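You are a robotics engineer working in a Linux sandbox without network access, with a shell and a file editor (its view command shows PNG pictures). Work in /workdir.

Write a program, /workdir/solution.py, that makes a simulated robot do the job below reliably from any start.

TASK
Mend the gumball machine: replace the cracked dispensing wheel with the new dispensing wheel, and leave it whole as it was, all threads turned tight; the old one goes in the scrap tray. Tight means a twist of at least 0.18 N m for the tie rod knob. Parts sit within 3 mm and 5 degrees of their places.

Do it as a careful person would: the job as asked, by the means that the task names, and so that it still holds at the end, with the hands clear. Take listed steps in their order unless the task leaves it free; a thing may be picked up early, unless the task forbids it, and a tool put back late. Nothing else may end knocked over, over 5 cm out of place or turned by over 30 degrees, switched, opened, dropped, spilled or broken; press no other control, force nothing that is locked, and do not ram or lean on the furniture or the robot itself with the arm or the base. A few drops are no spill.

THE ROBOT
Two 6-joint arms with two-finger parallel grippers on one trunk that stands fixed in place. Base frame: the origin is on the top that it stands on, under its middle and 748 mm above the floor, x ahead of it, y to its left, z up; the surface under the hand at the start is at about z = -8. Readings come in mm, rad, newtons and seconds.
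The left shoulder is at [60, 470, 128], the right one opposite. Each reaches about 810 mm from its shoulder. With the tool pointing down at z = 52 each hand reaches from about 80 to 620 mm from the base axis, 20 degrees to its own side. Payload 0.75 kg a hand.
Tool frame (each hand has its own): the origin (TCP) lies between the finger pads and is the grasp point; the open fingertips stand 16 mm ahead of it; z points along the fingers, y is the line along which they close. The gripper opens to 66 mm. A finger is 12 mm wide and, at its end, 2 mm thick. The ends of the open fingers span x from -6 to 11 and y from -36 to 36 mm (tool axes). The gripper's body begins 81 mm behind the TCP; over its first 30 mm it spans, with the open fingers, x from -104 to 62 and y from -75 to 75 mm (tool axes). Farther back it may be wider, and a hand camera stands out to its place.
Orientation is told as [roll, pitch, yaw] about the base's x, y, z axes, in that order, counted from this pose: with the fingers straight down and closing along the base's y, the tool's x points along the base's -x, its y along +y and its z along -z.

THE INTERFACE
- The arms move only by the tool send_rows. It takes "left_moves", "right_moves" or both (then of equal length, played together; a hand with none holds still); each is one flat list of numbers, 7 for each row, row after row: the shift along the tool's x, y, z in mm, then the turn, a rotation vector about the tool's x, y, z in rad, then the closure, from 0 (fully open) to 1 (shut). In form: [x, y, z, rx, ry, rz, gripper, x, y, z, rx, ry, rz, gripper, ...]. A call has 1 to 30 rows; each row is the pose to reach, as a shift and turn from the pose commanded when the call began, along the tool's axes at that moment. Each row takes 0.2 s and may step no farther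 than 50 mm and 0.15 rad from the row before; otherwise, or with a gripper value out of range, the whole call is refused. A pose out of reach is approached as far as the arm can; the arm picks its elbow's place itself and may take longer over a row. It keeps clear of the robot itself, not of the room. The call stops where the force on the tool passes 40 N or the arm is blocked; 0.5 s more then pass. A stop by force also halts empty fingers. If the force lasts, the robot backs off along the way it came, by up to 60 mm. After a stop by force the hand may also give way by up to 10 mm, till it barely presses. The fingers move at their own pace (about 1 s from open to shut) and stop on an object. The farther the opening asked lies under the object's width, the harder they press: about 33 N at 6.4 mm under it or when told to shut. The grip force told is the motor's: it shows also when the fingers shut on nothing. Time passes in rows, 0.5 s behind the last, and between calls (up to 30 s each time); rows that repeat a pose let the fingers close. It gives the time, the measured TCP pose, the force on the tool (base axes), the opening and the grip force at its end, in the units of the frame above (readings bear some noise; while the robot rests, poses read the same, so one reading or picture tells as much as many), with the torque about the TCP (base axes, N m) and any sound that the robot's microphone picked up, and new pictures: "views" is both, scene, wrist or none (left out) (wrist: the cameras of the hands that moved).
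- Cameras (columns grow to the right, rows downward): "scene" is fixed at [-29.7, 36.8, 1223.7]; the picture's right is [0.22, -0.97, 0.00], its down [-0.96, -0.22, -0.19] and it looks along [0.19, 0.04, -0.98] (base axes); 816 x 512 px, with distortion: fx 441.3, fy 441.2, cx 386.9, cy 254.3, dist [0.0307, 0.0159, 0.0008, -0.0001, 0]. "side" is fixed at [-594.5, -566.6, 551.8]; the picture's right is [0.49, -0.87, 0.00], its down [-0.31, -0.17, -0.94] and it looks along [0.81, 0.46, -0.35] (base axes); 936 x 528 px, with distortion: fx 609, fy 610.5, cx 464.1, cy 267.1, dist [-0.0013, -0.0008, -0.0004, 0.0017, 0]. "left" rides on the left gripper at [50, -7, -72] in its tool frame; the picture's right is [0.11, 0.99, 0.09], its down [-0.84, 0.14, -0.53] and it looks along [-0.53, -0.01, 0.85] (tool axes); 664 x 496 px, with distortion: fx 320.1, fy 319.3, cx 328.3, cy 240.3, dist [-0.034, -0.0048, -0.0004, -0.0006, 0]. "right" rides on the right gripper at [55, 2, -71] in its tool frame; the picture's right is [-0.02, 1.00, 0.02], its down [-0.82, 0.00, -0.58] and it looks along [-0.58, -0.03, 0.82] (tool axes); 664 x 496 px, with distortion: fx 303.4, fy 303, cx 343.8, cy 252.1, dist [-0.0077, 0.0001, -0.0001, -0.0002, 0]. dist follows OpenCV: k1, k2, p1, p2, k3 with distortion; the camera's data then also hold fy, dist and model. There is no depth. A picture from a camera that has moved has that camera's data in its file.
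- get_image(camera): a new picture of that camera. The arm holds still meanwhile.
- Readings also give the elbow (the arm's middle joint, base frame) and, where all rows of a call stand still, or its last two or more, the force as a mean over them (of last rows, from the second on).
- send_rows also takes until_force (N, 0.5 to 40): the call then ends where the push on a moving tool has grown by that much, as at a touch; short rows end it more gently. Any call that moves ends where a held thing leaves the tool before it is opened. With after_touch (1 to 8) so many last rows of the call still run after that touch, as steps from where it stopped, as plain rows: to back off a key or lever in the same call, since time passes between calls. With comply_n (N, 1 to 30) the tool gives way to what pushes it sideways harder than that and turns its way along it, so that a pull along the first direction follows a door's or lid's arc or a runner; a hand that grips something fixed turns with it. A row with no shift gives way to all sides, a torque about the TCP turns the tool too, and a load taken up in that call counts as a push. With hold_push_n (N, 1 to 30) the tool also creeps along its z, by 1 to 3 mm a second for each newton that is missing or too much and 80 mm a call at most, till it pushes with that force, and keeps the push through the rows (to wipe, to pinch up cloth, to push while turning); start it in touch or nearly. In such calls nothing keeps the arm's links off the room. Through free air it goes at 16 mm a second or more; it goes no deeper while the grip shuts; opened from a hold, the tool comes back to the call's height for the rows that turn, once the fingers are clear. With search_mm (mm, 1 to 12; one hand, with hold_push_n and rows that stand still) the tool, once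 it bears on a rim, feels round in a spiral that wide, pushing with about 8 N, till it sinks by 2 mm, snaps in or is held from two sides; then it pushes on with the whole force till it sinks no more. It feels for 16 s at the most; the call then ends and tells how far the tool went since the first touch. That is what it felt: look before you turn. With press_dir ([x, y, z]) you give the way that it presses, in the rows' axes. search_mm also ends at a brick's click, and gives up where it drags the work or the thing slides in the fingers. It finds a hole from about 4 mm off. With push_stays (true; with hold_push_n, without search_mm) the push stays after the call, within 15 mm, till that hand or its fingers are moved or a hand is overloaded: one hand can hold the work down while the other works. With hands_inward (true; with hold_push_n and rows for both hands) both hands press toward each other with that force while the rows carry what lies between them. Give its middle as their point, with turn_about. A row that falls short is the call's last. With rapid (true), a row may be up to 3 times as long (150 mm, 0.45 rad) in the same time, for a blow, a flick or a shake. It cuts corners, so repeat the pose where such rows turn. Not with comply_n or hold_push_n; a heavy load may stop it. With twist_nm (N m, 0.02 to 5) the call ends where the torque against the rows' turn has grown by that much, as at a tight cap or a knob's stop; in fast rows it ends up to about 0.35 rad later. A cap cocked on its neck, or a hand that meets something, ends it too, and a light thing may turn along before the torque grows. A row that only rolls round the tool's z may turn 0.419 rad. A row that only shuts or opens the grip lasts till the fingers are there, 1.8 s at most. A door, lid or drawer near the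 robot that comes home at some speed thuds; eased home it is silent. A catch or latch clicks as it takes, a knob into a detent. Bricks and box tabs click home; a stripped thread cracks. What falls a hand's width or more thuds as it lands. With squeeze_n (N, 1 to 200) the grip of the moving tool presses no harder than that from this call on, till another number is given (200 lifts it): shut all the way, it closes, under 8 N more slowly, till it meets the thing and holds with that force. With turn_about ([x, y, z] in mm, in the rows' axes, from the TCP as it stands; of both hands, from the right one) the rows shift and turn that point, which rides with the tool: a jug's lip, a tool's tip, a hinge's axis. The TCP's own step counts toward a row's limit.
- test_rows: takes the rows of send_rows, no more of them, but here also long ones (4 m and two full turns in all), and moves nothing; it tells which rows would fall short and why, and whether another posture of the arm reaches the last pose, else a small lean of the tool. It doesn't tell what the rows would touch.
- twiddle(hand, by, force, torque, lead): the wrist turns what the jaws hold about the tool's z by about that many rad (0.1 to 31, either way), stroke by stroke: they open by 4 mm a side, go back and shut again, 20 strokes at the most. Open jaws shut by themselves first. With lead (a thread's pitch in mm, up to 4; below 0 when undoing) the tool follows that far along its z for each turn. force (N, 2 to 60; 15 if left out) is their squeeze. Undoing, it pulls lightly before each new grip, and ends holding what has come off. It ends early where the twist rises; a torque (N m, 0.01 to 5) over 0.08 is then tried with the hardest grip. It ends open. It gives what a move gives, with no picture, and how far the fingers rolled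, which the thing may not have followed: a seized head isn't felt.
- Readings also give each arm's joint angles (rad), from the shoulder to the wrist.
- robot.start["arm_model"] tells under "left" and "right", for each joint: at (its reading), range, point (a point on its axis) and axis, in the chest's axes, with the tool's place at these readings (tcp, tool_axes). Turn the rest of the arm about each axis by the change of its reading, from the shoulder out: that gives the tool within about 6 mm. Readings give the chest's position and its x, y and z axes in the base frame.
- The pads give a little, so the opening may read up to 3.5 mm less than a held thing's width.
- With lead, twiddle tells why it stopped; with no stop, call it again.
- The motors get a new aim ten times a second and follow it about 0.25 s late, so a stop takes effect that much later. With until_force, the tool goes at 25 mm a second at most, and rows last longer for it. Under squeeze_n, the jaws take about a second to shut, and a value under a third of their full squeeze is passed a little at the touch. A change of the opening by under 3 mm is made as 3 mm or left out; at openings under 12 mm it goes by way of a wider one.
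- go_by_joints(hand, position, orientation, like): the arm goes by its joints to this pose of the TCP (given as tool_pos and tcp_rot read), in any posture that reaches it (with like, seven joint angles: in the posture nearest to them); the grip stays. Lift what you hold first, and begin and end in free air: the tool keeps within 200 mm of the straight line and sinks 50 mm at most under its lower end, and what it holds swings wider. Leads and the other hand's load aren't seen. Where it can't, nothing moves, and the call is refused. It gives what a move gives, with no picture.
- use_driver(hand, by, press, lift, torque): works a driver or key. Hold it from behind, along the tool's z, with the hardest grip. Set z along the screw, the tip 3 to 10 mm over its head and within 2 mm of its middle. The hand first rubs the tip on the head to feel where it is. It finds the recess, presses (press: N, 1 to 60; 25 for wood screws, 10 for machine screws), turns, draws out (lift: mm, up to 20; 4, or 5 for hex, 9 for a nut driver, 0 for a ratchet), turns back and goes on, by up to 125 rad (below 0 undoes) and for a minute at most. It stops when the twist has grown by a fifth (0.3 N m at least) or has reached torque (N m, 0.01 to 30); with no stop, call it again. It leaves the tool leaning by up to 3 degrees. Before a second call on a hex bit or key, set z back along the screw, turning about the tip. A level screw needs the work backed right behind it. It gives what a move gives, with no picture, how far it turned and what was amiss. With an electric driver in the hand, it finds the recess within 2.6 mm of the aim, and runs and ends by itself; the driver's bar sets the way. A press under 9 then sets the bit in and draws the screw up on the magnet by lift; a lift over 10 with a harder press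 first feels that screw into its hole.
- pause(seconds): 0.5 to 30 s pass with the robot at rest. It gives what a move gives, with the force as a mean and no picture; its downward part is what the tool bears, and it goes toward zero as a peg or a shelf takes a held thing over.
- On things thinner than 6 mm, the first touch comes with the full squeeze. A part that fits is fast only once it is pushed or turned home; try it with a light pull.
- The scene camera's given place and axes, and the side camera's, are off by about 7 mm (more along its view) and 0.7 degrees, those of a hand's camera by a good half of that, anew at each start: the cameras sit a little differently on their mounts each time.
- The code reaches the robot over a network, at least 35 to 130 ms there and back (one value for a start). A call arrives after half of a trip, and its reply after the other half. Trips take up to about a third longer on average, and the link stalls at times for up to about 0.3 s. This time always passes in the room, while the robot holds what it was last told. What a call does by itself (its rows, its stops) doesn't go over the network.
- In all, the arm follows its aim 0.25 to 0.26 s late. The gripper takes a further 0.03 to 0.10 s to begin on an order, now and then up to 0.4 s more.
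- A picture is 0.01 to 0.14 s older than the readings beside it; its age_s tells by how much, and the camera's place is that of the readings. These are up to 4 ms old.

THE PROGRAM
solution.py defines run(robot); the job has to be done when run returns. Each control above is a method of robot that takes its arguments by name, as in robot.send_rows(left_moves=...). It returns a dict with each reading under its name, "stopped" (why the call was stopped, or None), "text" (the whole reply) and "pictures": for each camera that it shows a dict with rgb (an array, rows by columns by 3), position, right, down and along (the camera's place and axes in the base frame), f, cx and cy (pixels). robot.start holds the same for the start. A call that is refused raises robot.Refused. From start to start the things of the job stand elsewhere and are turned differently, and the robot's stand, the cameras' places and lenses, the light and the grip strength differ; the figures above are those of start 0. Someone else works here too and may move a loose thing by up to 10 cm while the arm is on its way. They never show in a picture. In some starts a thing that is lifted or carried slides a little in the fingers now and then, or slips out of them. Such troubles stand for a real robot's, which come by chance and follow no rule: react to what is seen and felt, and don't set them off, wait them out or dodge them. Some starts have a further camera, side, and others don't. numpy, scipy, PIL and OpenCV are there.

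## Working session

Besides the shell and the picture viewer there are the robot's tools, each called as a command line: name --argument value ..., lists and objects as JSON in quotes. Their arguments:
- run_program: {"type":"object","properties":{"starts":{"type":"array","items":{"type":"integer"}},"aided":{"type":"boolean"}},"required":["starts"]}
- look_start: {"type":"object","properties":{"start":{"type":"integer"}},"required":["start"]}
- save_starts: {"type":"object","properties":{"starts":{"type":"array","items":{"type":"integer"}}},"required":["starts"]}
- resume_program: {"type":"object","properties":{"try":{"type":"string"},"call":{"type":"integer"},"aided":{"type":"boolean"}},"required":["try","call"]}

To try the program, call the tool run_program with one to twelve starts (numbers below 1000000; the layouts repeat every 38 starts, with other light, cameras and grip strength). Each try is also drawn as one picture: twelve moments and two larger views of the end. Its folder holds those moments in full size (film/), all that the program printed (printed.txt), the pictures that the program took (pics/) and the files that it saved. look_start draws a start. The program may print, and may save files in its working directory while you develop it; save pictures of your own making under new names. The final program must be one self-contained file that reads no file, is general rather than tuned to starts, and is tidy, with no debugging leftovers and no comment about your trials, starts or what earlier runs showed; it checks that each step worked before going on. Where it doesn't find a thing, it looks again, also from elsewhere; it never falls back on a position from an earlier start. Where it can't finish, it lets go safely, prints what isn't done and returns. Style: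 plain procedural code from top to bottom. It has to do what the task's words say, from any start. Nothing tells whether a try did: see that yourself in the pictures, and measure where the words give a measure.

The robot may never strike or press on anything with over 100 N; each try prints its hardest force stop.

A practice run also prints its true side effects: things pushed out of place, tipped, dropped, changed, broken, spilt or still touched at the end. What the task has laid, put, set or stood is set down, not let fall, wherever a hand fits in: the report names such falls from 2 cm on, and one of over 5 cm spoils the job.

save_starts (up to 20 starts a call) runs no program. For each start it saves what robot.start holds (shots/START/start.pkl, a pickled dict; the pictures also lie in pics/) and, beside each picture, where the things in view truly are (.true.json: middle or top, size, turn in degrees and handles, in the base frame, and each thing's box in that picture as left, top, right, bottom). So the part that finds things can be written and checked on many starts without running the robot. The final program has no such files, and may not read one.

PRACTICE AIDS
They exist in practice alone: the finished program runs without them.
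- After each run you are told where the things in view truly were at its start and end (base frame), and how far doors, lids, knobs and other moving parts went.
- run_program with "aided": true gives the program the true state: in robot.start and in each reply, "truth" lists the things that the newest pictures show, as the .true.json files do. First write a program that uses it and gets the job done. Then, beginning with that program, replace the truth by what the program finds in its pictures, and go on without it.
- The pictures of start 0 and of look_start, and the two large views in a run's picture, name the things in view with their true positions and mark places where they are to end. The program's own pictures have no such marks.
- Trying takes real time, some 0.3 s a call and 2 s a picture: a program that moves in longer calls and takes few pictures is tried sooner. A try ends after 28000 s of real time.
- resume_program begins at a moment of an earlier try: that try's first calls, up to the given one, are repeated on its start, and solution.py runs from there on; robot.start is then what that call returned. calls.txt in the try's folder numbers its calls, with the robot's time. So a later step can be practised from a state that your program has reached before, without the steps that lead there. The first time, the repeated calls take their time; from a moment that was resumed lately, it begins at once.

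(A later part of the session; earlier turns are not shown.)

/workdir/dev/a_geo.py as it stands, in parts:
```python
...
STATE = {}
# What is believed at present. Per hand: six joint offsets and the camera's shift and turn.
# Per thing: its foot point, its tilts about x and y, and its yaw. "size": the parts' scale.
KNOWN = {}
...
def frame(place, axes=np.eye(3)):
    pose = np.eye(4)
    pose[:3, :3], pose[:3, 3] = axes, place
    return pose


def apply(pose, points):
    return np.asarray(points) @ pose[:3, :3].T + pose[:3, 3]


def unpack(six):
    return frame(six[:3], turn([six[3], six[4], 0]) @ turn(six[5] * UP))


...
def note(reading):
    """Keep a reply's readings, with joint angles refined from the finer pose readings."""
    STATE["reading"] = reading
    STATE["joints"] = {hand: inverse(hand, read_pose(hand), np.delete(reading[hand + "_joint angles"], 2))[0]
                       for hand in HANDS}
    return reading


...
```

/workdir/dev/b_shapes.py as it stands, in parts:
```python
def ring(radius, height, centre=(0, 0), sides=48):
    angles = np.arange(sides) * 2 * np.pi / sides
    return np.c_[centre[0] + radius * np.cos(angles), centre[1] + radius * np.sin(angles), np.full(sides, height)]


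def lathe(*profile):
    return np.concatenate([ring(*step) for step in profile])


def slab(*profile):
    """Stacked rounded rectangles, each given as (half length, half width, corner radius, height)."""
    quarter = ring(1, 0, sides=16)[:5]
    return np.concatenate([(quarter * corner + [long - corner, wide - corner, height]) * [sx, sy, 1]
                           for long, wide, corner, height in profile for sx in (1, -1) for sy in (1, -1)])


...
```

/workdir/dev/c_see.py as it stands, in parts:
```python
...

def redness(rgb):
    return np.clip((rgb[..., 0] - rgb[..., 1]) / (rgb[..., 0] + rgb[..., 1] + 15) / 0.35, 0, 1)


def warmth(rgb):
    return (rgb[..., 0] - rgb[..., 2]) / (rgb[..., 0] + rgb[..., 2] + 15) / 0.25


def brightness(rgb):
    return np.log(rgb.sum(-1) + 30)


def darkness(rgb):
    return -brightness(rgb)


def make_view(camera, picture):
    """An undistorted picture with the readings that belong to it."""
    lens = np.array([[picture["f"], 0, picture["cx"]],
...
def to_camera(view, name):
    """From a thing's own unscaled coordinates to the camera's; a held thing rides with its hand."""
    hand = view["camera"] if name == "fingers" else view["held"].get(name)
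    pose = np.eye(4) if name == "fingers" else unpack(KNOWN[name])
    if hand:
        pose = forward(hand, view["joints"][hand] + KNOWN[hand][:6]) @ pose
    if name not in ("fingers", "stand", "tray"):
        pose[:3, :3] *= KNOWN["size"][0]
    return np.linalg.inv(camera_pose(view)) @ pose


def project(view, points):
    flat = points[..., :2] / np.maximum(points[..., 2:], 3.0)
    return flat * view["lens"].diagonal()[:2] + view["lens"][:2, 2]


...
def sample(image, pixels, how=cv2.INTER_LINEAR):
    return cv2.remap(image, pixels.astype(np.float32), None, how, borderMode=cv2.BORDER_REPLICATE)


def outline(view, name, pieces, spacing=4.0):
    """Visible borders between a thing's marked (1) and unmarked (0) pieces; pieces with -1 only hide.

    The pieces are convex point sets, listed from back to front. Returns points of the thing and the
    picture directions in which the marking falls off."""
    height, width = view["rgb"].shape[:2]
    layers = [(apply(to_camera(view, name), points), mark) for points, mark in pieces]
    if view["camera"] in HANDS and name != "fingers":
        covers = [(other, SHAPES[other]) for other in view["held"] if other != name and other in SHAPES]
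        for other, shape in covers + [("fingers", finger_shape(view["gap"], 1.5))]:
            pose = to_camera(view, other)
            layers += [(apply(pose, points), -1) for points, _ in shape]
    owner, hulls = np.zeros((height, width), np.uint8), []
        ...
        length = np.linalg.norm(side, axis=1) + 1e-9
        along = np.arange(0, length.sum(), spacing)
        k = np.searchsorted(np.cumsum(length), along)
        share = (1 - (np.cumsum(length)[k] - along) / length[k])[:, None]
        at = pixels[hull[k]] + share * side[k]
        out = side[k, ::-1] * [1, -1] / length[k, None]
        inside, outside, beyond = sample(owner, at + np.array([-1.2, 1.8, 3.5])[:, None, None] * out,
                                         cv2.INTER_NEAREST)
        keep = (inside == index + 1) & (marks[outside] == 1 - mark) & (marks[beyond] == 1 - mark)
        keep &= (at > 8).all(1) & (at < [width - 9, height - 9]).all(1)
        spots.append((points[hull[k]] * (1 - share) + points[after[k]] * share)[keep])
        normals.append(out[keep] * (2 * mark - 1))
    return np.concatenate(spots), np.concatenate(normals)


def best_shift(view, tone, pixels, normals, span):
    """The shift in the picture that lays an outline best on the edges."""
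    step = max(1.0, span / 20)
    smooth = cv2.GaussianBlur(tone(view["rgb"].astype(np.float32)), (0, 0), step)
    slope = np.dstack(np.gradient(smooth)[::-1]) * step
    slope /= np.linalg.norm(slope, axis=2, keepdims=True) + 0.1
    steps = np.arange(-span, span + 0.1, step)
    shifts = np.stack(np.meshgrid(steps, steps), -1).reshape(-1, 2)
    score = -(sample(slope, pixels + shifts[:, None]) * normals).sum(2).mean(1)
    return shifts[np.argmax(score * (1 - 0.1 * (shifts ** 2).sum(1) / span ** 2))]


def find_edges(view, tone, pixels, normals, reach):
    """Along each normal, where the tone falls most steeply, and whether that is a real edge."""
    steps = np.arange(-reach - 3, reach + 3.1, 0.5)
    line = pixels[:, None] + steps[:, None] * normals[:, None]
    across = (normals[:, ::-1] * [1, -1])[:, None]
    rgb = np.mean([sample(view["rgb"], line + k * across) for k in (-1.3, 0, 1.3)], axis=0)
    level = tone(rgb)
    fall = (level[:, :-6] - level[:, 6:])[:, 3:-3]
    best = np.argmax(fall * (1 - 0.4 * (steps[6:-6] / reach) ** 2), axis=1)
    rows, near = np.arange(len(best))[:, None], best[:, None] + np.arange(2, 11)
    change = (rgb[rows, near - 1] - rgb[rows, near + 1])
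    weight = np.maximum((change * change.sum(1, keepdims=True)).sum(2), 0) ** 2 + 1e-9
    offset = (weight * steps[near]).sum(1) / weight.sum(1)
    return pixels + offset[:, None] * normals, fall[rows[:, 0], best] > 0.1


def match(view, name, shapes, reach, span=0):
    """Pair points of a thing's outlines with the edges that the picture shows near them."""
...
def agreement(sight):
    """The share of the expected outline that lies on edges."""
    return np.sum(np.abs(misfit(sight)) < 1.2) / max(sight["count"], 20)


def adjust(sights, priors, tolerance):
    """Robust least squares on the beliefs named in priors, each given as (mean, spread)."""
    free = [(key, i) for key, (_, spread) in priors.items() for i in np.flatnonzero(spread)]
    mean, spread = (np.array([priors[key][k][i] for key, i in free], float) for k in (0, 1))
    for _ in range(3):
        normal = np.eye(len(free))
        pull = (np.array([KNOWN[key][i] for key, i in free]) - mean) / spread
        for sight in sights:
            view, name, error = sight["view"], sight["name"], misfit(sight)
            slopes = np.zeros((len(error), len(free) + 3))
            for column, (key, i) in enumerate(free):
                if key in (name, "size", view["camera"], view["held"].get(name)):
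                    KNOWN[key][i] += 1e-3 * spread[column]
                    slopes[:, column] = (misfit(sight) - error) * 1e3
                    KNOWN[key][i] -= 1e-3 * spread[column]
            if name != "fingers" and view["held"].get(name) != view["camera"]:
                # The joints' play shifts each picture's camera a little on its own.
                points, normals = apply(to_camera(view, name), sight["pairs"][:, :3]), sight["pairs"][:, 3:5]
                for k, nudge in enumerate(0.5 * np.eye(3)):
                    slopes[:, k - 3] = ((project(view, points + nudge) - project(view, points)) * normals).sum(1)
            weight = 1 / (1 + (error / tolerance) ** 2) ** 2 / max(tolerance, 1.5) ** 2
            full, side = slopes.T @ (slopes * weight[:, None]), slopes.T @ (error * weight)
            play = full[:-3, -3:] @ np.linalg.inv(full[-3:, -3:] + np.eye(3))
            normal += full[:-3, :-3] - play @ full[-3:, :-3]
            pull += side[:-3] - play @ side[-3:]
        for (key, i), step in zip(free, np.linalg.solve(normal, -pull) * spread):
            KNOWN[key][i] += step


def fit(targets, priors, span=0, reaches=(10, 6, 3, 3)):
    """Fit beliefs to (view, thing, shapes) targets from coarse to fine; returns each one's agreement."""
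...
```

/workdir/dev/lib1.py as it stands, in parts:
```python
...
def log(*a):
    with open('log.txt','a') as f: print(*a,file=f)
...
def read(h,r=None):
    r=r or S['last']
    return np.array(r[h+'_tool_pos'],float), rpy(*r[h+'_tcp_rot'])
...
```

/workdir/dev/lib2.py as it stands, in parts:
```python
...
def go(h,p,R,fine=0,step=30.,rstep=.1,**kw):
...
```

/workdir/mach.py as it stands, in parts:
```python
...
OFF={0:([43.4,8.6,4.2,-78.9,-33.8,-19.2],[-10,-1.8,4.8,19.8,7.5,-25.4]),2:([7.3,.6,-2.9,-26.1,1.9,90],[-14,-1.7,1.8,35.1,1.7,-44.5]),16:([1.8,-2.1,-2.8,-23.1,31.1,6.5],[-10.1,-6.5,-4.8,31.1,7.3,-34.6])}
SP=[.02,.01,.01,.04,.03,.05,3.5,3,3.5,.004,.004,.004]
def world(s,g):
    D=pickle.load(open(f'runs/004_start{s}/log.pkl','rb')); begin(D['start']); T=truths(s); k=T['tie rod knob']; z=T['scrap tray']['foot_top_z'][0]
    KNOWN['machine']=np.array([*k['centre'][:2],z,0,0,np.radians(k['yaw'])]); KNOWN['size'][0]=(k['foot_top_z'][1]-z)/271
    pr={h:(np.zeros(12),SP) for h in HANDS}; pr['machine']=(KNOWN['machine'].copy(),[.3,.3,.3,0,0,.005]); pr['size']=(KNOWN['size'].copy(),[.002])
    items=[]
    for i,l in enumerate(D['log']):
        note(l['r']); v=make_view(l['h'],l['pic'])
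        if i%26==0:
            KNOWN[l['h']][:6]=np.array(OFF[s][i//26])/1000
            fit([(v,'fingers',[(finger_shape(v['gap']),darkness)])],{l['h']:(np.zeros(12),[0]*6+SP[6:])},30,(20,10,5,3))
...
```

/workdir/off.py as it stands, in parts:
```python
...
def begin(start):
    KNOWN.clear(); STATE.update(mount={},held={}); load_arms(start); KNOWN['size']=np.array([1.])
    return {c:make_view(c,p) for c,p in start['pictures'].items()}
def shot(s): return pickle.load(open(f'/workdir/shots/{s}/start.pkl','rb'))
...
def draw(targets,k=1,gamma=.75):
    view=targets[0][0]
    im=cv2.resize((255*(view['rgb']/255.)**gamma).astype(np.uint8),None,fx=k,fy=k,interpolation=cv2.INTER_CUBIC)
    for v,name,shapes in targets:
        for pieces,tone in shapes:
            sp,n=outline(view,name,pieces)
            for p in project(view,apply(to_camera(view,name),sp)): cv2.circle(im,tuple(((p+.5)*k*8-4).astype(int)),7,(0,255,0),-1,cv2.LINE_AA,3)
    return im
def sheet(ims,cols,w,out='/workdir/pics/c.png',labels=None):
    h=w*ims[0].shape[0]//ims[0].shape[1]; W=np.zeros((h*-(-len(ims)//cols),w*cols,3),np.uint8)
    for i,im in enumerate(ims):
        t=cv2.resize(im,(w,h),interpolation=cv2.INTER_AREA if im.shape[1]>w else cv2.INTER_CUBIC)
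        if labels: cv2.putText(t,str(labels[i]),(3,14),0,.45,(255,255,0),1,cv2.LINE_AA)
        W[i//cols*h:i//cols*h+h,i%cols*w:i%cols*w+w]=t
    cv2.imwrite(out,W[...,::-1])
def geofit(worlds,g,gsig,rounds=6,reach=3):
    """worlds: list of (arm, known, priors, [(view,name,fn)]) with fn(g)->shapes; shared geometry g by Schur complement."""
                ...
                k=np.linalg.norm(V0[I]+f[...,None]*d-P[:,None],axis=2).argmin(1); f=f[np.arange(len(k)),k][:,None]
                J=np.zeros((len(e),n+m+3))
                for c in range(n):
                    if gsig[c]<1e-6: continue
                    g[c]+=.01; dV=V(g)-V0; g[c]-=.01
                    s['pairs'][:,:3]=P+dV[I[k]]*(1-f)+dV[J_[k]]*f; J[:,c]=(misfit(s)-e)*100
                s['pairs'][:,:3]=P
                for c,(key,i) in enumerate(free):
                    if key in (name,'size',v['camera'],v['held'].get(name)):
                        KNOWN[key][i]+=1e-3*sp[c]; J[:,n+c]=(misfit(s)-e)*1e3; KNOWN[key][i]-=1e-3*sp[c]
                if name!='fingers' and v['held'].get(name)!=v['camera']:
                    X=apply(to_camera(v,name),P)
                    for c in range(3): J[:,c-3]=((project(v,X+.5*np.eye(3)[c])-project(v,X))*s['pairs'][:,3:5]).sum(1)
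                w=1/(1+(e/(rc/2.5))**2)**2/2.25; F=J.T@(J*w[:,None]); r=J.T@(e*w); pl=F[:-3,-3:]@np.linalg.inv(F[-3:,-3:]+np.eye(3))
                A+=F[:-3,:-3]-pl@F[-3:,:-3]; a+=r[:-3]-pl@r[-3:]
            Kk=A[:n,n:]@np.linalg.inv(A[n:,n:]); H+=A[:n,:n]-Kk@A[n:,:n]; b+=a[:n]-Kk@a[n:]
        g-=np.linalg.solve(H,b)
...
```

View /workdir/pics/c.png

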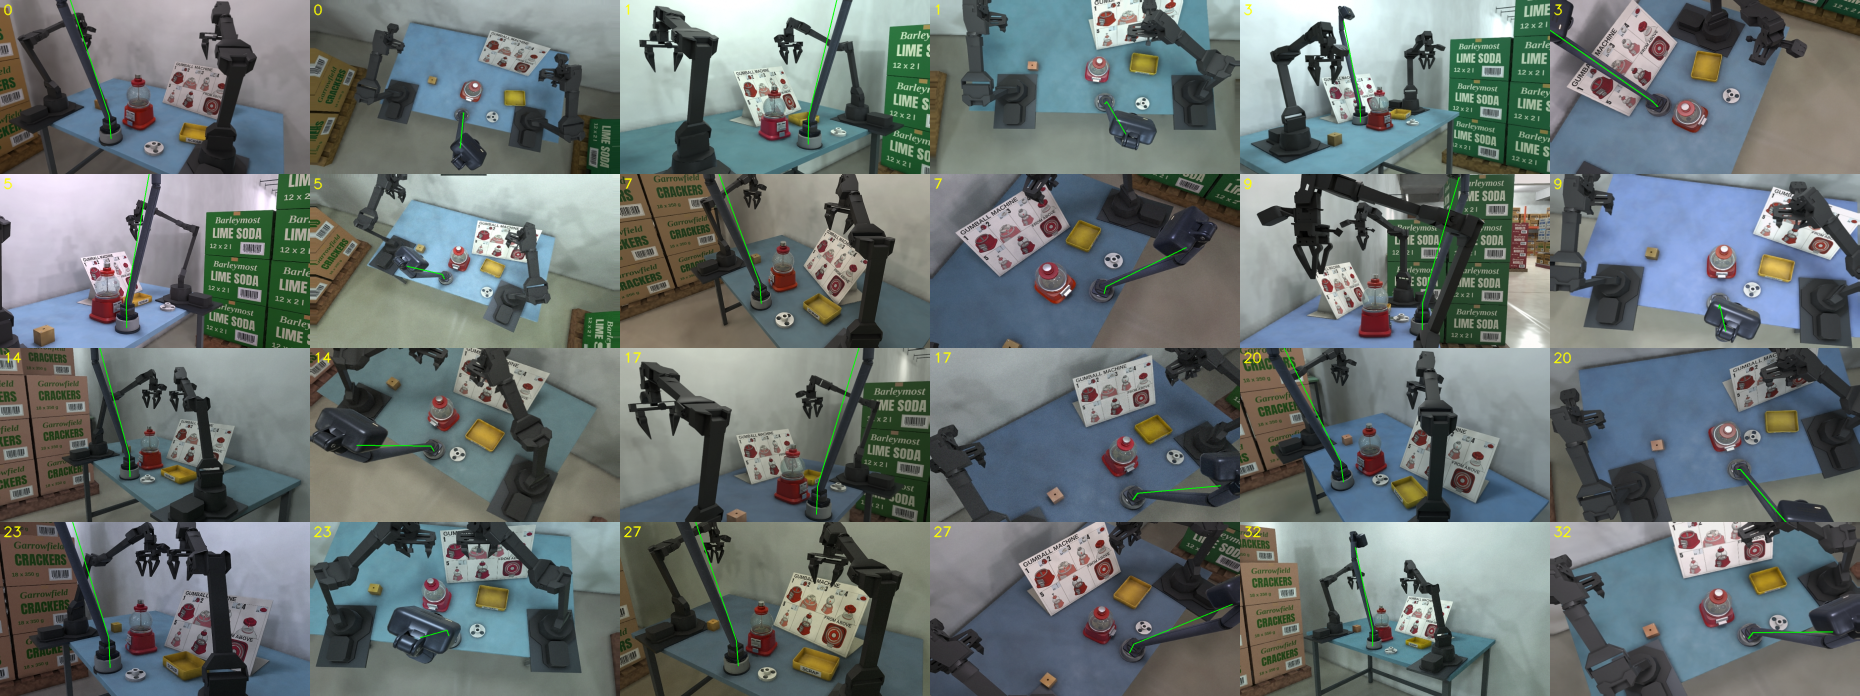

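```bash
cd /workdir
python3 - <<'E'
import re
p='/workdir/dev/a_geo.py'; s=open(p).read()
s=s.replace('# Per thing: its foot point, its tilts about x and y, and its yaw. "size": the parts\' scale.','# Per thing: its foot point, its tilts about x and y, its yaw and its scale; if held, in the tool\'s frame.')
open(p,'w').write(s)
p='/workdir/dev/c_see.py'; s=open(p).read()
s=s.replace('''def redness(rgb):
    return np.clip((rgb[..., 0] - rgb[..., 1]) / (rgb[..., 0] + rgb[..., 1] + 15) / 0.35, 0, 1)


def warmth(rgb):
    return (rgb[..., 0] - rgb[..., 2]) / (rgb[..., 0] + rgb[..., 2] + 15) / 0.25


def brightness(rgb):
    return np.log(rgb.sum(-1) + 30)


def darkness(rgb):
    return -brightness(rgb)
''','''def redness(rgb):
    red, green = rgb[..., :1], rgb[..., 1:2]
    return np.clip((red - green) / (red + green + 15) / 0.35, 0, 1)


def warmth(rgb):
    red, blue = rgb[..., :1], rgb[..., 2:]
    return (red - blue) / (red + blue + 15) / 0.25


def darkness(rgb):
    return -np.log(rgb.sum(-1, keepdims=True) + 30)


def contrast(rgb):
    """A tone of three channels: its edges count whichever way they go."""
    return np.log(rgb + 10)
''')
s=s.replace('''    hand = view["camera"] if name == "fingers" else view["held"].get(name)
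    pose = np.eye(4) if name == "fingers" else unpack(KNOWN[name])
''','''    hand = view["camera"] if name == "fingers" else view["held"].get(name)
    pose = np.eye(4) if name == "fingers" else unpack(KNOWN[name]) @ frame(0, np.eye(3) * KNOWN[name][6])
''').replace('''    if name not in ("fingers", "stand", "tray"):
        pose[:3, :3] *= KNOWN["size"][0]
''','').replace('(name, "size", view','(name, view')
s=s.replace('''    """Visible borders between a thing's marked (1) and unmarked (0) pieces; pieces with -1 only hide.

    The pieces are convex point sets, listed from back to front. Returns points of the thing and the
    picture directions in which the marking falls off."""''','''    """Visible borders between a thing's differently marked pieces; the ground has 0, and -1 only hides.

    The pieces are convex point sets, listed from back to front. Returns points of the thing and the
    picture directions in which the mark falls."""''')
s=s.replace('''        keep = (inside == index + 1) & (marks[outside] == 1 - mark) & (marks[beyond] == 1 - mark)
''','''        keep = (inside == index + 1) & (marks[outside] == marks[beyond]) & (marks[outside] != mark)
        keep &= np.minimum(marks[outside], mark) >= 0
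''').replace('normals.append(out[keep] * (2 * mark - 1))','normals.append((out * np.sign(mark - marks[outside])[:, None])[keep])')
s=s.replace('''    smooth = cv2.GaussianBlur(tone(view["rgb"].astype(np.float32)), (0, 0), step)
    slope = np.dstack(np.gradient(smooth)[::-1]) * step
    slope /= np.linalg.norm(slope, axis=2, keepdims=True) + 0.1
''','''    smooth = np.atleast_3d(cv2.GaussianBlur(tone(view["rgb"].astype(np.float32)), (0, 0), step))
    slopes = np.stack(np.gradient(smooth, axis=(1, 0)), -1) * step
    steepest = (slopes ** 2).sum(3).argmax(2)
    slope = np.take_along_axis(slopes, steepest[..., None, None], 2)[:, :, 0]
    slope /= np.linalg.norm(slope, axis=2, keepdims=True) + 0.05
''').replace('''    score = -(sample(slope, pixels + shifts[:, None]) * normals).sum(2).mean(1)
''','''    falls = -(sample(slope, pixels + shifts[:, None]) * normals).sum(2)
    score = (np.abs(falls) if tone is contrast else falls).mean(1)
''').replace('''    fall = (level[:, :-6] - level[:, 6:])[:, 3:-3]
''','''    fall = (level[:, :-6] - level[:, 6:])[:, 3:-3]
    fall = np.linalg.norm(fall, axis=2) if tone is contrast else fall[..., 0]
''')
open(p,'w').write(s)
p='/workdir/off.py'; s=open(p).read()
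s=s.replace("; KNOWN['size']=np.array([1.])","").replace("name,'size',","name,")
s+='''
SP=[.02,.01,.01,.04,.03,.05,3.5,3,3.5,.004,.004,.004]
U=np.r_[[1e3]*6,1,1,1,[1e3]*3]
def start0():
    begin(shot(0))
    KNOWN['left']=np.array([36.07,12.18,-1.19,-75.61,-30.35,-27.8,-5.46,-3.87,6.63,9.23,-0.83,-4.92])/U
    KNOWN['right']=np.array([-10.75,-3.32,2.8,19.47,5.78,-27.4,4.22,0.82,-2.86,2.97,7.84,0.78])/U
def pic(run,tag):
    d=pickle.load(open(f'/workdir/runs/0{run}_start0/{tag}.pkl','rb')); note(d['r']); return make_view(d['h'],d['pic'])
'''
open(p,'w').write(s)
E
cat > parts.py <<'E'
exec(open('off.py').read())
def wheel(g):
    r,t,pr,pc,hr,ht,br=g
    pockets=[(ring(pr,t,pc*np.array([np.cos(a),np.sin(a)]),24),1) for a in np.radians([0,120,240])]
    return [([(lathe((r,0),(r,t)),0),(ring(r,t),2),*pockets,(lathe((hr+.5,t),(hr+.5,ht-1)),-1),(ring(hr-1,ht),2),(ring(br,ht),1)],contrast)]
def lid(g):
    pr,ph,r,h0,h1,r2,h2,br,b1,ch,hr,h3=g
    return [([(lathe((pr,0),(pr,ph)),1),(lathe((r,h0),(r,h1),(r2,h2),(br,h3)),1),(lathe((br,h3),(br,b1-ch),(br-ch,b1)),1)],redness),([(ring(br-ch,b1),0),(ring(hr,b1),1)],darkness)]
def stand(g):
    a,h,b=g
    return [([(slab((a,a,.5,0),(a,a,.5,h)),1)],warmth),([(slab((b,b,.1,h)),1)],darkness)]
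def band(r,z0,z1):
    lo,hi=ring(r,z0),ring(r,z1)
    return [(np.array([lo[i],lo[i-1],hi[i],hi[i-1]]),1) for i in range(len(lo))]
def globe(g): return [(band(*g),redness)]
def world(name,pose,fn,g,pics,spread=[3,3,.3,0,0,.1,0]):
    start0(); KNOWN[name]=np.array(pose,float); pr={name:(KNOWN[name].copy(),spread)}
    items=[(pic(*p),name,fn) for p in pics]
    print(name,fit([(v,n,f(g)) for v,n,f in items],pr,10),KNOWN[name])
    return (STATE['arm'],dict(KNOWN),pr,items)
def overlay(worlds,g,n=6):
    ims=[]
    for arm,k,pr,items in worlds:
        STATE['arm']=arm; KNOWN.update(k)
        for v,name,f in items:
            im=draw([(v,name,f(g))],3); P=project(v,apply(to_camera(v,name),np.concatenate([p for p,_ in f(g)[0][0]])))*3
            c=(P.min(0)+P.max(0))/2; w=np.ptp(P,axis=0).max()*1.2
            ims.append(cv2.getRectSubPix(im,(int(w),int(w)),tuple(np.clip(c,0,1400))))
        print(KNOWN[name],[round(agreement(match(v,n_,f(g),3)),2) for v,n_,f in items])
    return [ims[i] for i in np.linspace(0,len(ims)-1,n).astype(int)]
if __name__=='__main__':
    ims=[]
    g=[41.5,14,10.5,28,15,32.5,8]
    W=[world('wheel',[32,-213,-7.8,0,0,np.radians(-104),1],wheel,g,[(11,'w%d'%i) for i in range(5)]+[(12,'n0')])]
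    g=geofit(W,g,[2]*7,4,[6,4,3,3]); ims+=overlay(W,g)
    g=[35,7,35.4,7,18,34,20,19,28,1,5,21]
    W=[world('lid',[220,-171,-7.8,0,0,0,1],lid,g,[(10,'l8'),(13,'l0'),(11,'m0'),(12,'e0'),(11,'w0'),(11,'w2'),(11,'w3')],[3,3,.3,0,0,0,0])]
    g=geofit(W,g,[2]*12,4,[6,4,3,3]); ims+=overlay(W,g)
    g=[25,50,4]
    W=[world('stand',[205,262,-7.8,0,0,-.15,1],stand,g,[(10,'block%d'%i) for i in range(3)]+[(12,'tip0'),(11,'g13')],[8,8,.3,0,0,.3,0])]
    g=geofit(W,g,[3]*3,4,[8,4,3,3]); ims+=overlay(W,g)
    g=[31.4,102,107.5]
    W=[world('globe',[196,-30,100.7,0,0,0,1],globe,g,[(10,'g%d'%i) for i in range(4)]+[(11,'g4'),(11,'g5')],[3,3,.3,0,0,0,0])]
    g=geofit(W,g,[3]*3,4,[6,4,3,3]); ims+=overlay(W,g)
    sheet(ims,6,310)
E
time python3 parts.py
```

```text
wheel [0.69 0.48 0.23 0.41 0.69 0.3 ] [  32.59 -213.83   -8.93    0.      0.     -1.59    1.  ]
0 med 1.24 in 0.49 [41.38 11.92 12.09 29.11 16.39 30.23  8.22]
1 med 0.339 in 0.829 [41.4  11.81 12.26 29.27 16.45 30.18  8.25]
2 med 0.293 in 0.861 [41.4  11.8  12.26 29.33 16.51 30.18  8.25]
3 med 0.286 in 0.874 [41.4  11.8  12.26 29.35 16.53 30.18  8.25]
sd [0.16 0.59 0.19 0.21 0.36 0.55 0.09]
[  32.65 -213.65   -7.89    0.      0.     -1.56    1.  ] [np.float64(0.7), np.float64(0.7), np.float64(0.77), np.float64(0.72), np.float64(0.72), np.float64(0.7)]
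lid [0.26 0.32 0.66 0.72 0.51 0.46 0.1 ] [ 219.68 -172.49   -8.21    0.      0.      0.      1.  ]
0 med 1.146 in 0.518 [35.04  7.   35.12  6.31 14.81 32.91 18.37 18.92 26.87  0.77  5.3  21.  ]
1 med 1.091 in 0.536 [35.08  7.   35.14  6.31 13.37 31.92 17.62 18.94 26.94  1.04  5.51 21.  ]
2 med 1.054 in 0.558 [35.14  7.   35.21  6.23 12.46 31.33 17.19 18.84 27.19  1.49  5.96 21.  ]
3 med 0.96 in 0.616 [35.17  7.   35.28  6.34 11.7  30.65 16.96 18.87 27.33  1.75  6.31 21.  ]
sd [0.25 2.   0.18 1.62 0.62 1.38 1.24 0.73 0.31 0.82 0.19 2.  ]
[ 220.   -172.05   -8.19    0.      0.      0.      1.  ] [np.float64(0.54), np.float64(0.55), np.float64(0.94), np.float64(0.93), np.float64(0.89), np.float64(0.47), np.float64(0.0)]
stand [0.42 0.34 0.36 0.28 0.4 ] [220.45 267.23  -7.74   0.     0.    -0.03   1.  ]
0 med 1.677 in 0.419 [25.72 52.32  3.71]
1 med 1.181 in 0.503 [26.08 52.39  3.38]
2 med 1.031 in 0.534 [26.51 52.32  3.3 ]
3 med 0.739 in 0.594 [26.79 52.65  3.67]
sd [0.13 0.45 0.2 ]
[222.1  269.88  -7.72   0.     0.    -0.02   1.  ] [np.float64(0.85), np.float64(0.37), np.float64(0.81), np.float64(0.52), np.float64(0.77)]
globe [0.73 0.9  0.86 0.85 0.88 0.92] [196.22 -29.87 100.48   0.     0.     0.     1.  ]
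0 med 0.451 in 0.901 [ 31.34 101.75 107.35]
1 med 0.436 in 0.909 [ 31.34 101.72 107.34]
2 med 0.429 in 0.91 [ 31.34 101.71 107.34]
3 med 0.426 in 0.911 [ 31.34 101.72 107.35]
sd [0.15 0.54 0.52]
[196.17 -29.99 100.69   0.     0.     0.     1.  ] [np.float64(0.73), np.float64(0.88), np.float64(0.86), np.float64(0.85), np.float64(0.86), np.float64(0.95)]
real	0m3.680s
user	0m3.839s
sys	0m0.127s
```

View /workdir/pics/c.png

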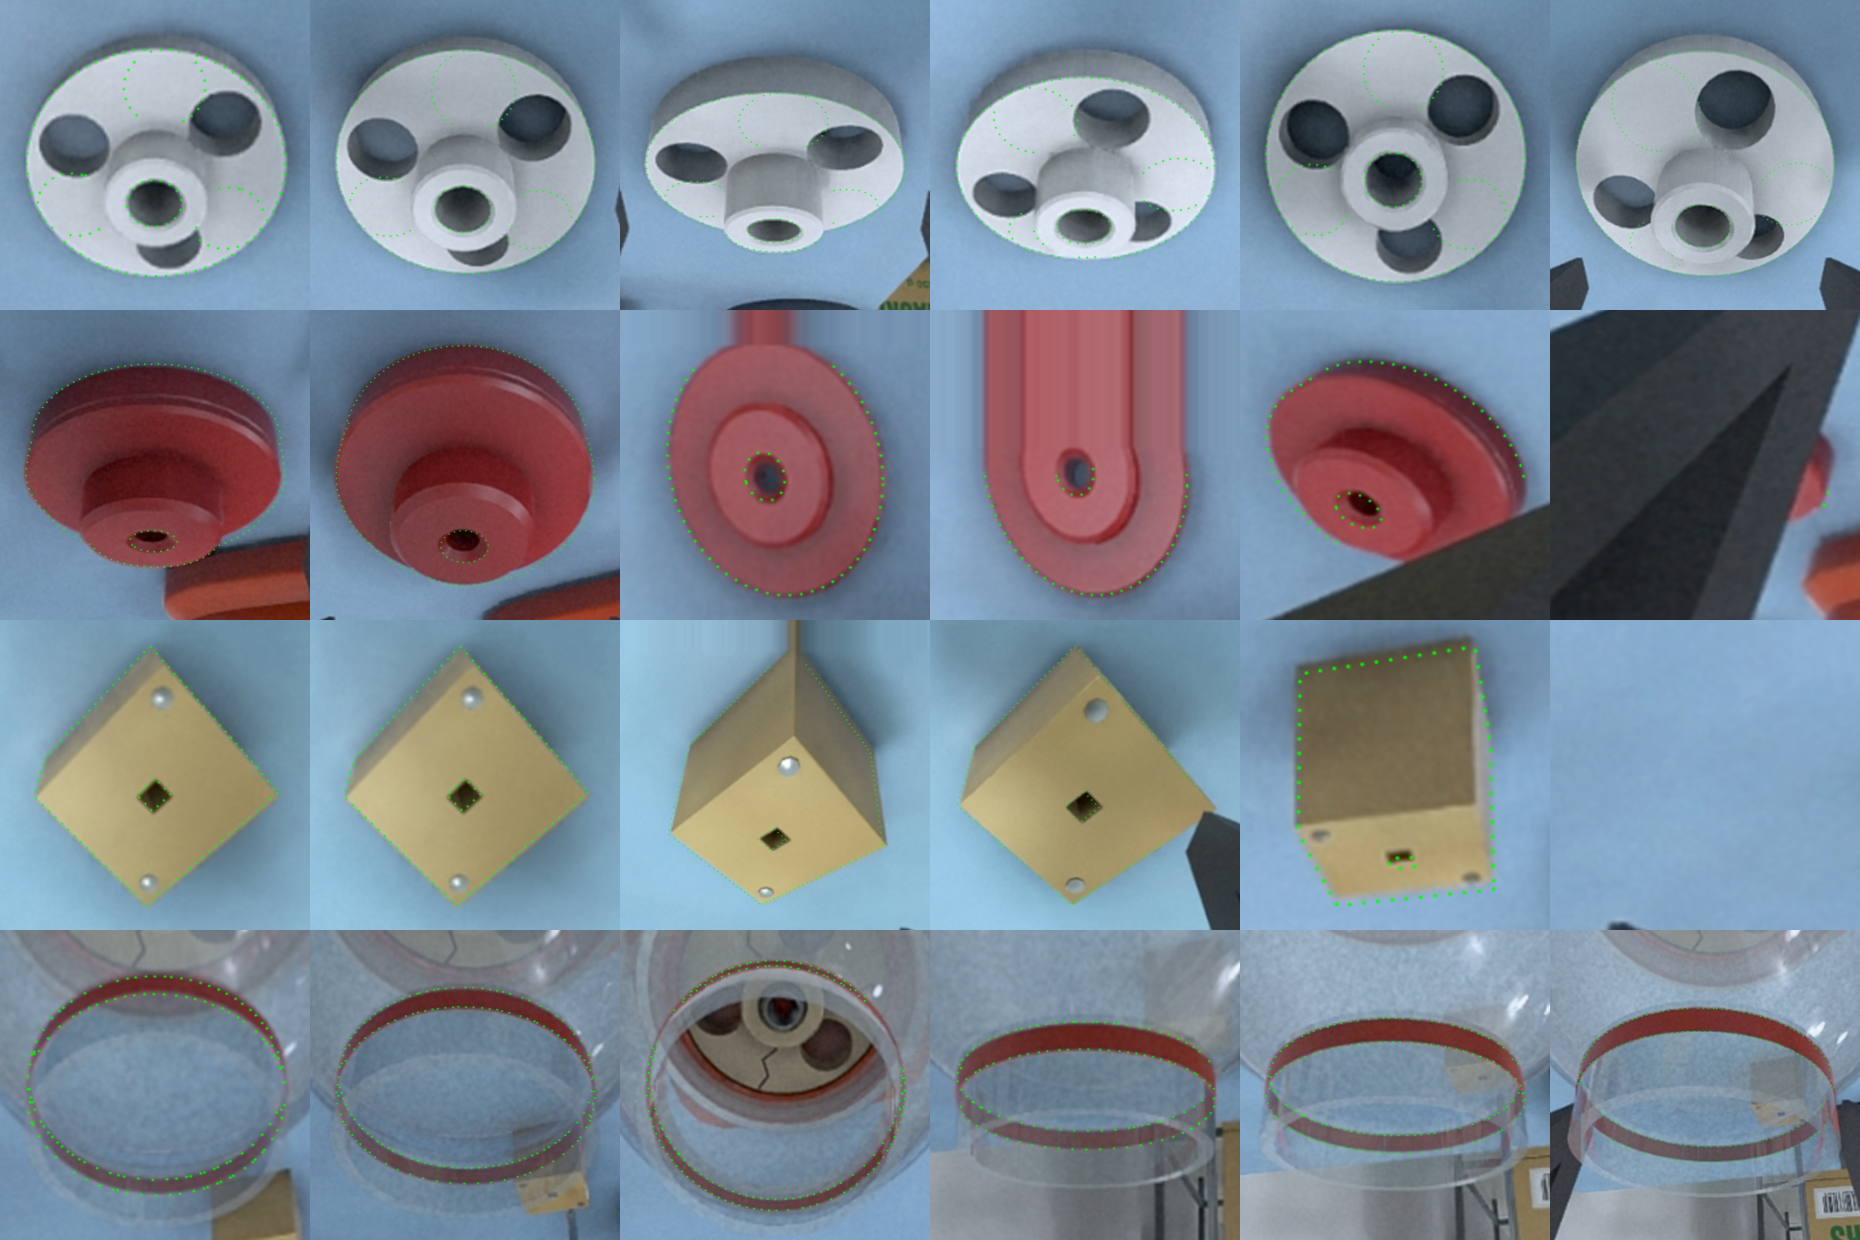

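```bash
cd /workdir && python3 - <<'E'
s=open('/workdir/parts.py').read()
s=s[:s.index("if __name__")]
s=s.replace("np.radians([0,120,240])","np.radians([60,180,300])").replace(",([(ring(br-ch,b1),0),(ring(hr,b1),1)],darkness)]","]")
s+='''
def body(g):
    fw,fc,fh,fw2,bw,bc,tw,tc,th,cr,ch,rr,rh,r2,h2,ir,ih,top=g
    return [([(slab((fw,fw,fc,0),(fw2,fw2,fc,fh),(bw,bw,bc,17)),1),(slab((bw,bw,bc,17),(tw,tw,tc,th)),1),
          (slab((27,14,1,10),(27,14,1,97))+[0,-72,0],-1),
          (lathe((cr,th),(cr,ch),(r2,h2)),1),(lathe((rr,rh),(rr,top)),0),(ring(ir,ih),1),(lathe((45,100),(45,112),(20,132)),-1)],redness)]
def rod(g):
    r,kr,k0,k1,ch=g
    return [([(lathe((1,0),(r,4),(r,k0)),1),(lathe((kr,k0),(kr,k1-ch),(kr-ch,k1)),2),(ring(kr-ch,k1),3)],contrast)]
if __name__=='__main__':
    ims=[]
    g=[41.5,12,10.5,28,15,32,8.2]
    W=[world('wheel',[32,-213,-7.8,0,0,np.radians(-104),1],wheel,g,[(11,'w%d'%i) for i in range(5)]+[(12,'n0')]),
       world('wheel',[195.7,-29.3,85.2,0,0,np.radians(-96),1],wheel,g,[(11,'m0'),(11,'m1'),(11,'m6')])]
    g=geofit(W[:1],g,[2,2,2,2,0,2,2],4,[6,4,3,3]); ims+=overlay(W,g)
    g=[34,7,35.4,6.5,12,34,13.5,19,28,1.5,5,16]
    W=[world('lid',[220,-171,-7.8,0,0,0,1],lid,g,[(10,'l8'),(13,'l0'),(11,'m0'),(12,'e0'),(11,'w0'),(11,'w2'),(11,'m1')],[3,3,.3,0,0,0,0]),
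       world('lid',[219,-171,-7.8,0,0,0,1],lid,g,[(13,'l1')],[3,3,.3,0,0,0,0]),world('lid',[194,-31,259.5,0,0,0,1],lid,g,[(13,'l2')],[3,3,.5,.01,.01,0,0])]
    g=geofit(W,g,[2]*12,6,[6,6,4,4,3,3]); ims+=overlay(W,g)
    g=[27,53,3.8]
    W=[world('stand',[222,270,-7.8,0,0,0,1],stand,g,[(10,'block%d'%i) for i in range(3)],[8,8,.3,0,0,.3,0])]
    g=geofit(W,g,[3]*3,8,[8,8,8,6,6,4,3,3]); ims+=overlay(W,g,3)
    g=[3,15.2,132,154,1]
    W=[world('rod',[196,-29,117,0,0,0,1],rod,g,[(13,'r1'),(13,'r2'),(13,'r3'),(13,'rd-4')],[2,2,.3,0,0,0,0])]
    g=geofit(W,g,[1,1,2,2,.5],4,[6,4,3,3]); ims+=overlay(W,g,3)
    g=[72.75,32.66,12.62,73.2,62.0,18.99,60.09,27.5,92.32,60.5,107.49,57,113,57,112,50,112,120]
    W=[world('machine',[195.7,-29,-7.8,0,0,np.radians(-96),1],body,g,[(12,'e%d'%i) for i in range(9)]+[(11,'m%d'%i) for i in range(7)],[3,3,.3,0,0,.05,0])]
    g=geofit(W,g,[3]*18,8,[8,8,8,6,6,4,3,3]); ims+=overlay(W,g,6)
    sheet(ims,6,310)
'''
open('/workdir/parts.py','w').write(s)
E
time python3 parts.py | sed 's/np.float64//g' | grep -v "^[0-2] med"
```

```text
wheel [0.63 0.6  0.57 0.61 0.69 0.57] [  32.68 -213.45   -8.23    0.      0.     -1.99    1.  ]
wheel [0.67 0.63 0.63] [196.17 -29.78  85.22   0.     0.    -1.86   1.  ]
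3 med 0.357 in 0.82 [41.38 11.74 12.3  29.32 15.   30.29  8.26]
sd [0.16 0.59 0.13 0.17 0.   0.54 0.09]
[  32.65 -213.69   -7.86    0.      0.     -2.05    1.  ] [(0.69), (0.68), (0.64), (0.72), (0.7), (0.66)]
[196.17 -29.78  85.22   0.     0.    -1.86   1.  ] [(0.68), (0.69), (0.67)]
lid [0.61 0.28 1.   1.   0.26 0.14 0.89] [ 219.9  -172.14   -8.38    0.      0.      0.      1.  ]
lid [0.33] [ 218.72 -172.13   -7.96    0.      0.      0.      1.  ]
lid [0.16] [193.47 -30.86 259.     0.    -0.     0.     1.  ]
3 med 0.783 in 0.831 [35.23  7.   35.27  5.9  10.96 33.7  12.51 19.34 27.05  1.95  5.   16.  ]
4 med 0.78 in 0.821 [35.22  7.   35.26  6.21 10.93 33.63 12.54 19.33 27.03  1.95  5.   16.  ]
5 med 0.761 in 0.816 [35.21  7.   35.26  6.36 10.92 33.65 12.52 19.34 27.02  1.94  5.   16.  ]
sd [0.15 2.   0.12 0.95 0.27 1.17 0.96 0.58 0.36 0.83 2.   2.  ]
[ 220.37 -171.98   -8.14    0.      0.      0.      1.  ] [(0.81), (0.8), (0.96), (1.0), (0.64), (0.53), (1.0)]
[ 219.7  -171.61   -7.89    0.      0.      0.      1.  ] [(0.91)]
[193.35 -31.13 259.07  -0.     0.     0.     1.  ] [(0.68)]
stand [0.87 0.61 1.  ] [222.75 270.26  -8.04   0.     0.    -0.03   1.  ]
3 med 0.487 in 0.791 [26.76 53.45  3.87]
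4 med 0.492 in 0.791 [26.77 53.45  3.87]
5 med 0.493 in 0.798 [26.75 53.48  3.87]
6 med 0.501 in 0.798 [26.73 53.52  3.87]
7 med 0.505 in 0.801 [26.72 53.54  3.87]
sd [0.14 0.47 0.13]
[222.43 270.44  -7.9    0.     0.    -0.03   1.  ] [(0.94), (0.52), (1.0)]
rod [0.11 0.17 0.51 0.5 ] [196.24 -30.59 116.94   0.     0.     0.     1.  ]
3 med 1.084 in 0.553 [  3.21  15.7  132.9  152.18   0.39]
sd [0.11 0.17 0.51 0.41 0.27]
[196.2  -29.3  116.95   0.     0.     0.     1.  ] [(0.24), (0.45), (0.62), (0.5)]
machine [0.74 0.51 0.55 0.5  0.57 0.53 0.37 0.3  0.58 0.82 0.61 0.78 0.63 0.56 0.53 0.57] [195.72 -29.55  -6.89   0.     0.    -1.67   1.  ]
3 med 0.425 in 0.896 [ 72.38  33.14  12.75  73.06  61.65  18.27  59.65  25.76  91.67  60.19 105.69  57.07 114.01  57.35 112.17  51.07 113.46 114.  ]
4 med 0.428 in 0.894 [ 72.24  33.18  12.78  73.07  61.64  18.32  59.62  25.74  91.83  60.14 105.9   57.06 114.02  57.54 112.24  51.05 113.61 114.19]
5 med 0.416 in 0.904 [ 72.22  33.34  12.8   73.09  61.59  18.28  59.62  25.75  91.85  60.1  105.96  57.04 114.2   57.42 112.17  51.02 113.64 114.22]
6 med 0.411 in 0.913 [ 72.22  33.45  12.77  73.11  61.54  18.21  59.64  25.79  91.8   60.09 106.01  57.05 114.26  57.46 112.2   51.   113.65 114.22]
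7 med 0.407 in 0.913 [ 72.23  33.49  12.75  73.12  61.53  18.23  59.66  25.83  91.77  60.08 106.04  57.07 114.06  57.45 112.19  51.   113.65 114.31]
sd [0.23 0.34 0.58 0.15 0.66 2.29 0.23 0.64 0.47 0.23 0.99 0.12 0.56 2.19 2.87 0.09 0.36 0.38]
[196.1  -29.7   -7.89   0.     0.    -1.67   1.  ] [(0.98), (0.86), (0.92), (0.84), (0.92), (0.8), (0.9), (0.92), (0.94), (0.99), (0.95), (0.93), (0.96), (0.78), (0.88), (0.89)]
real	0m6.979s
user	0m7.089s
sys	0m0.252s
```

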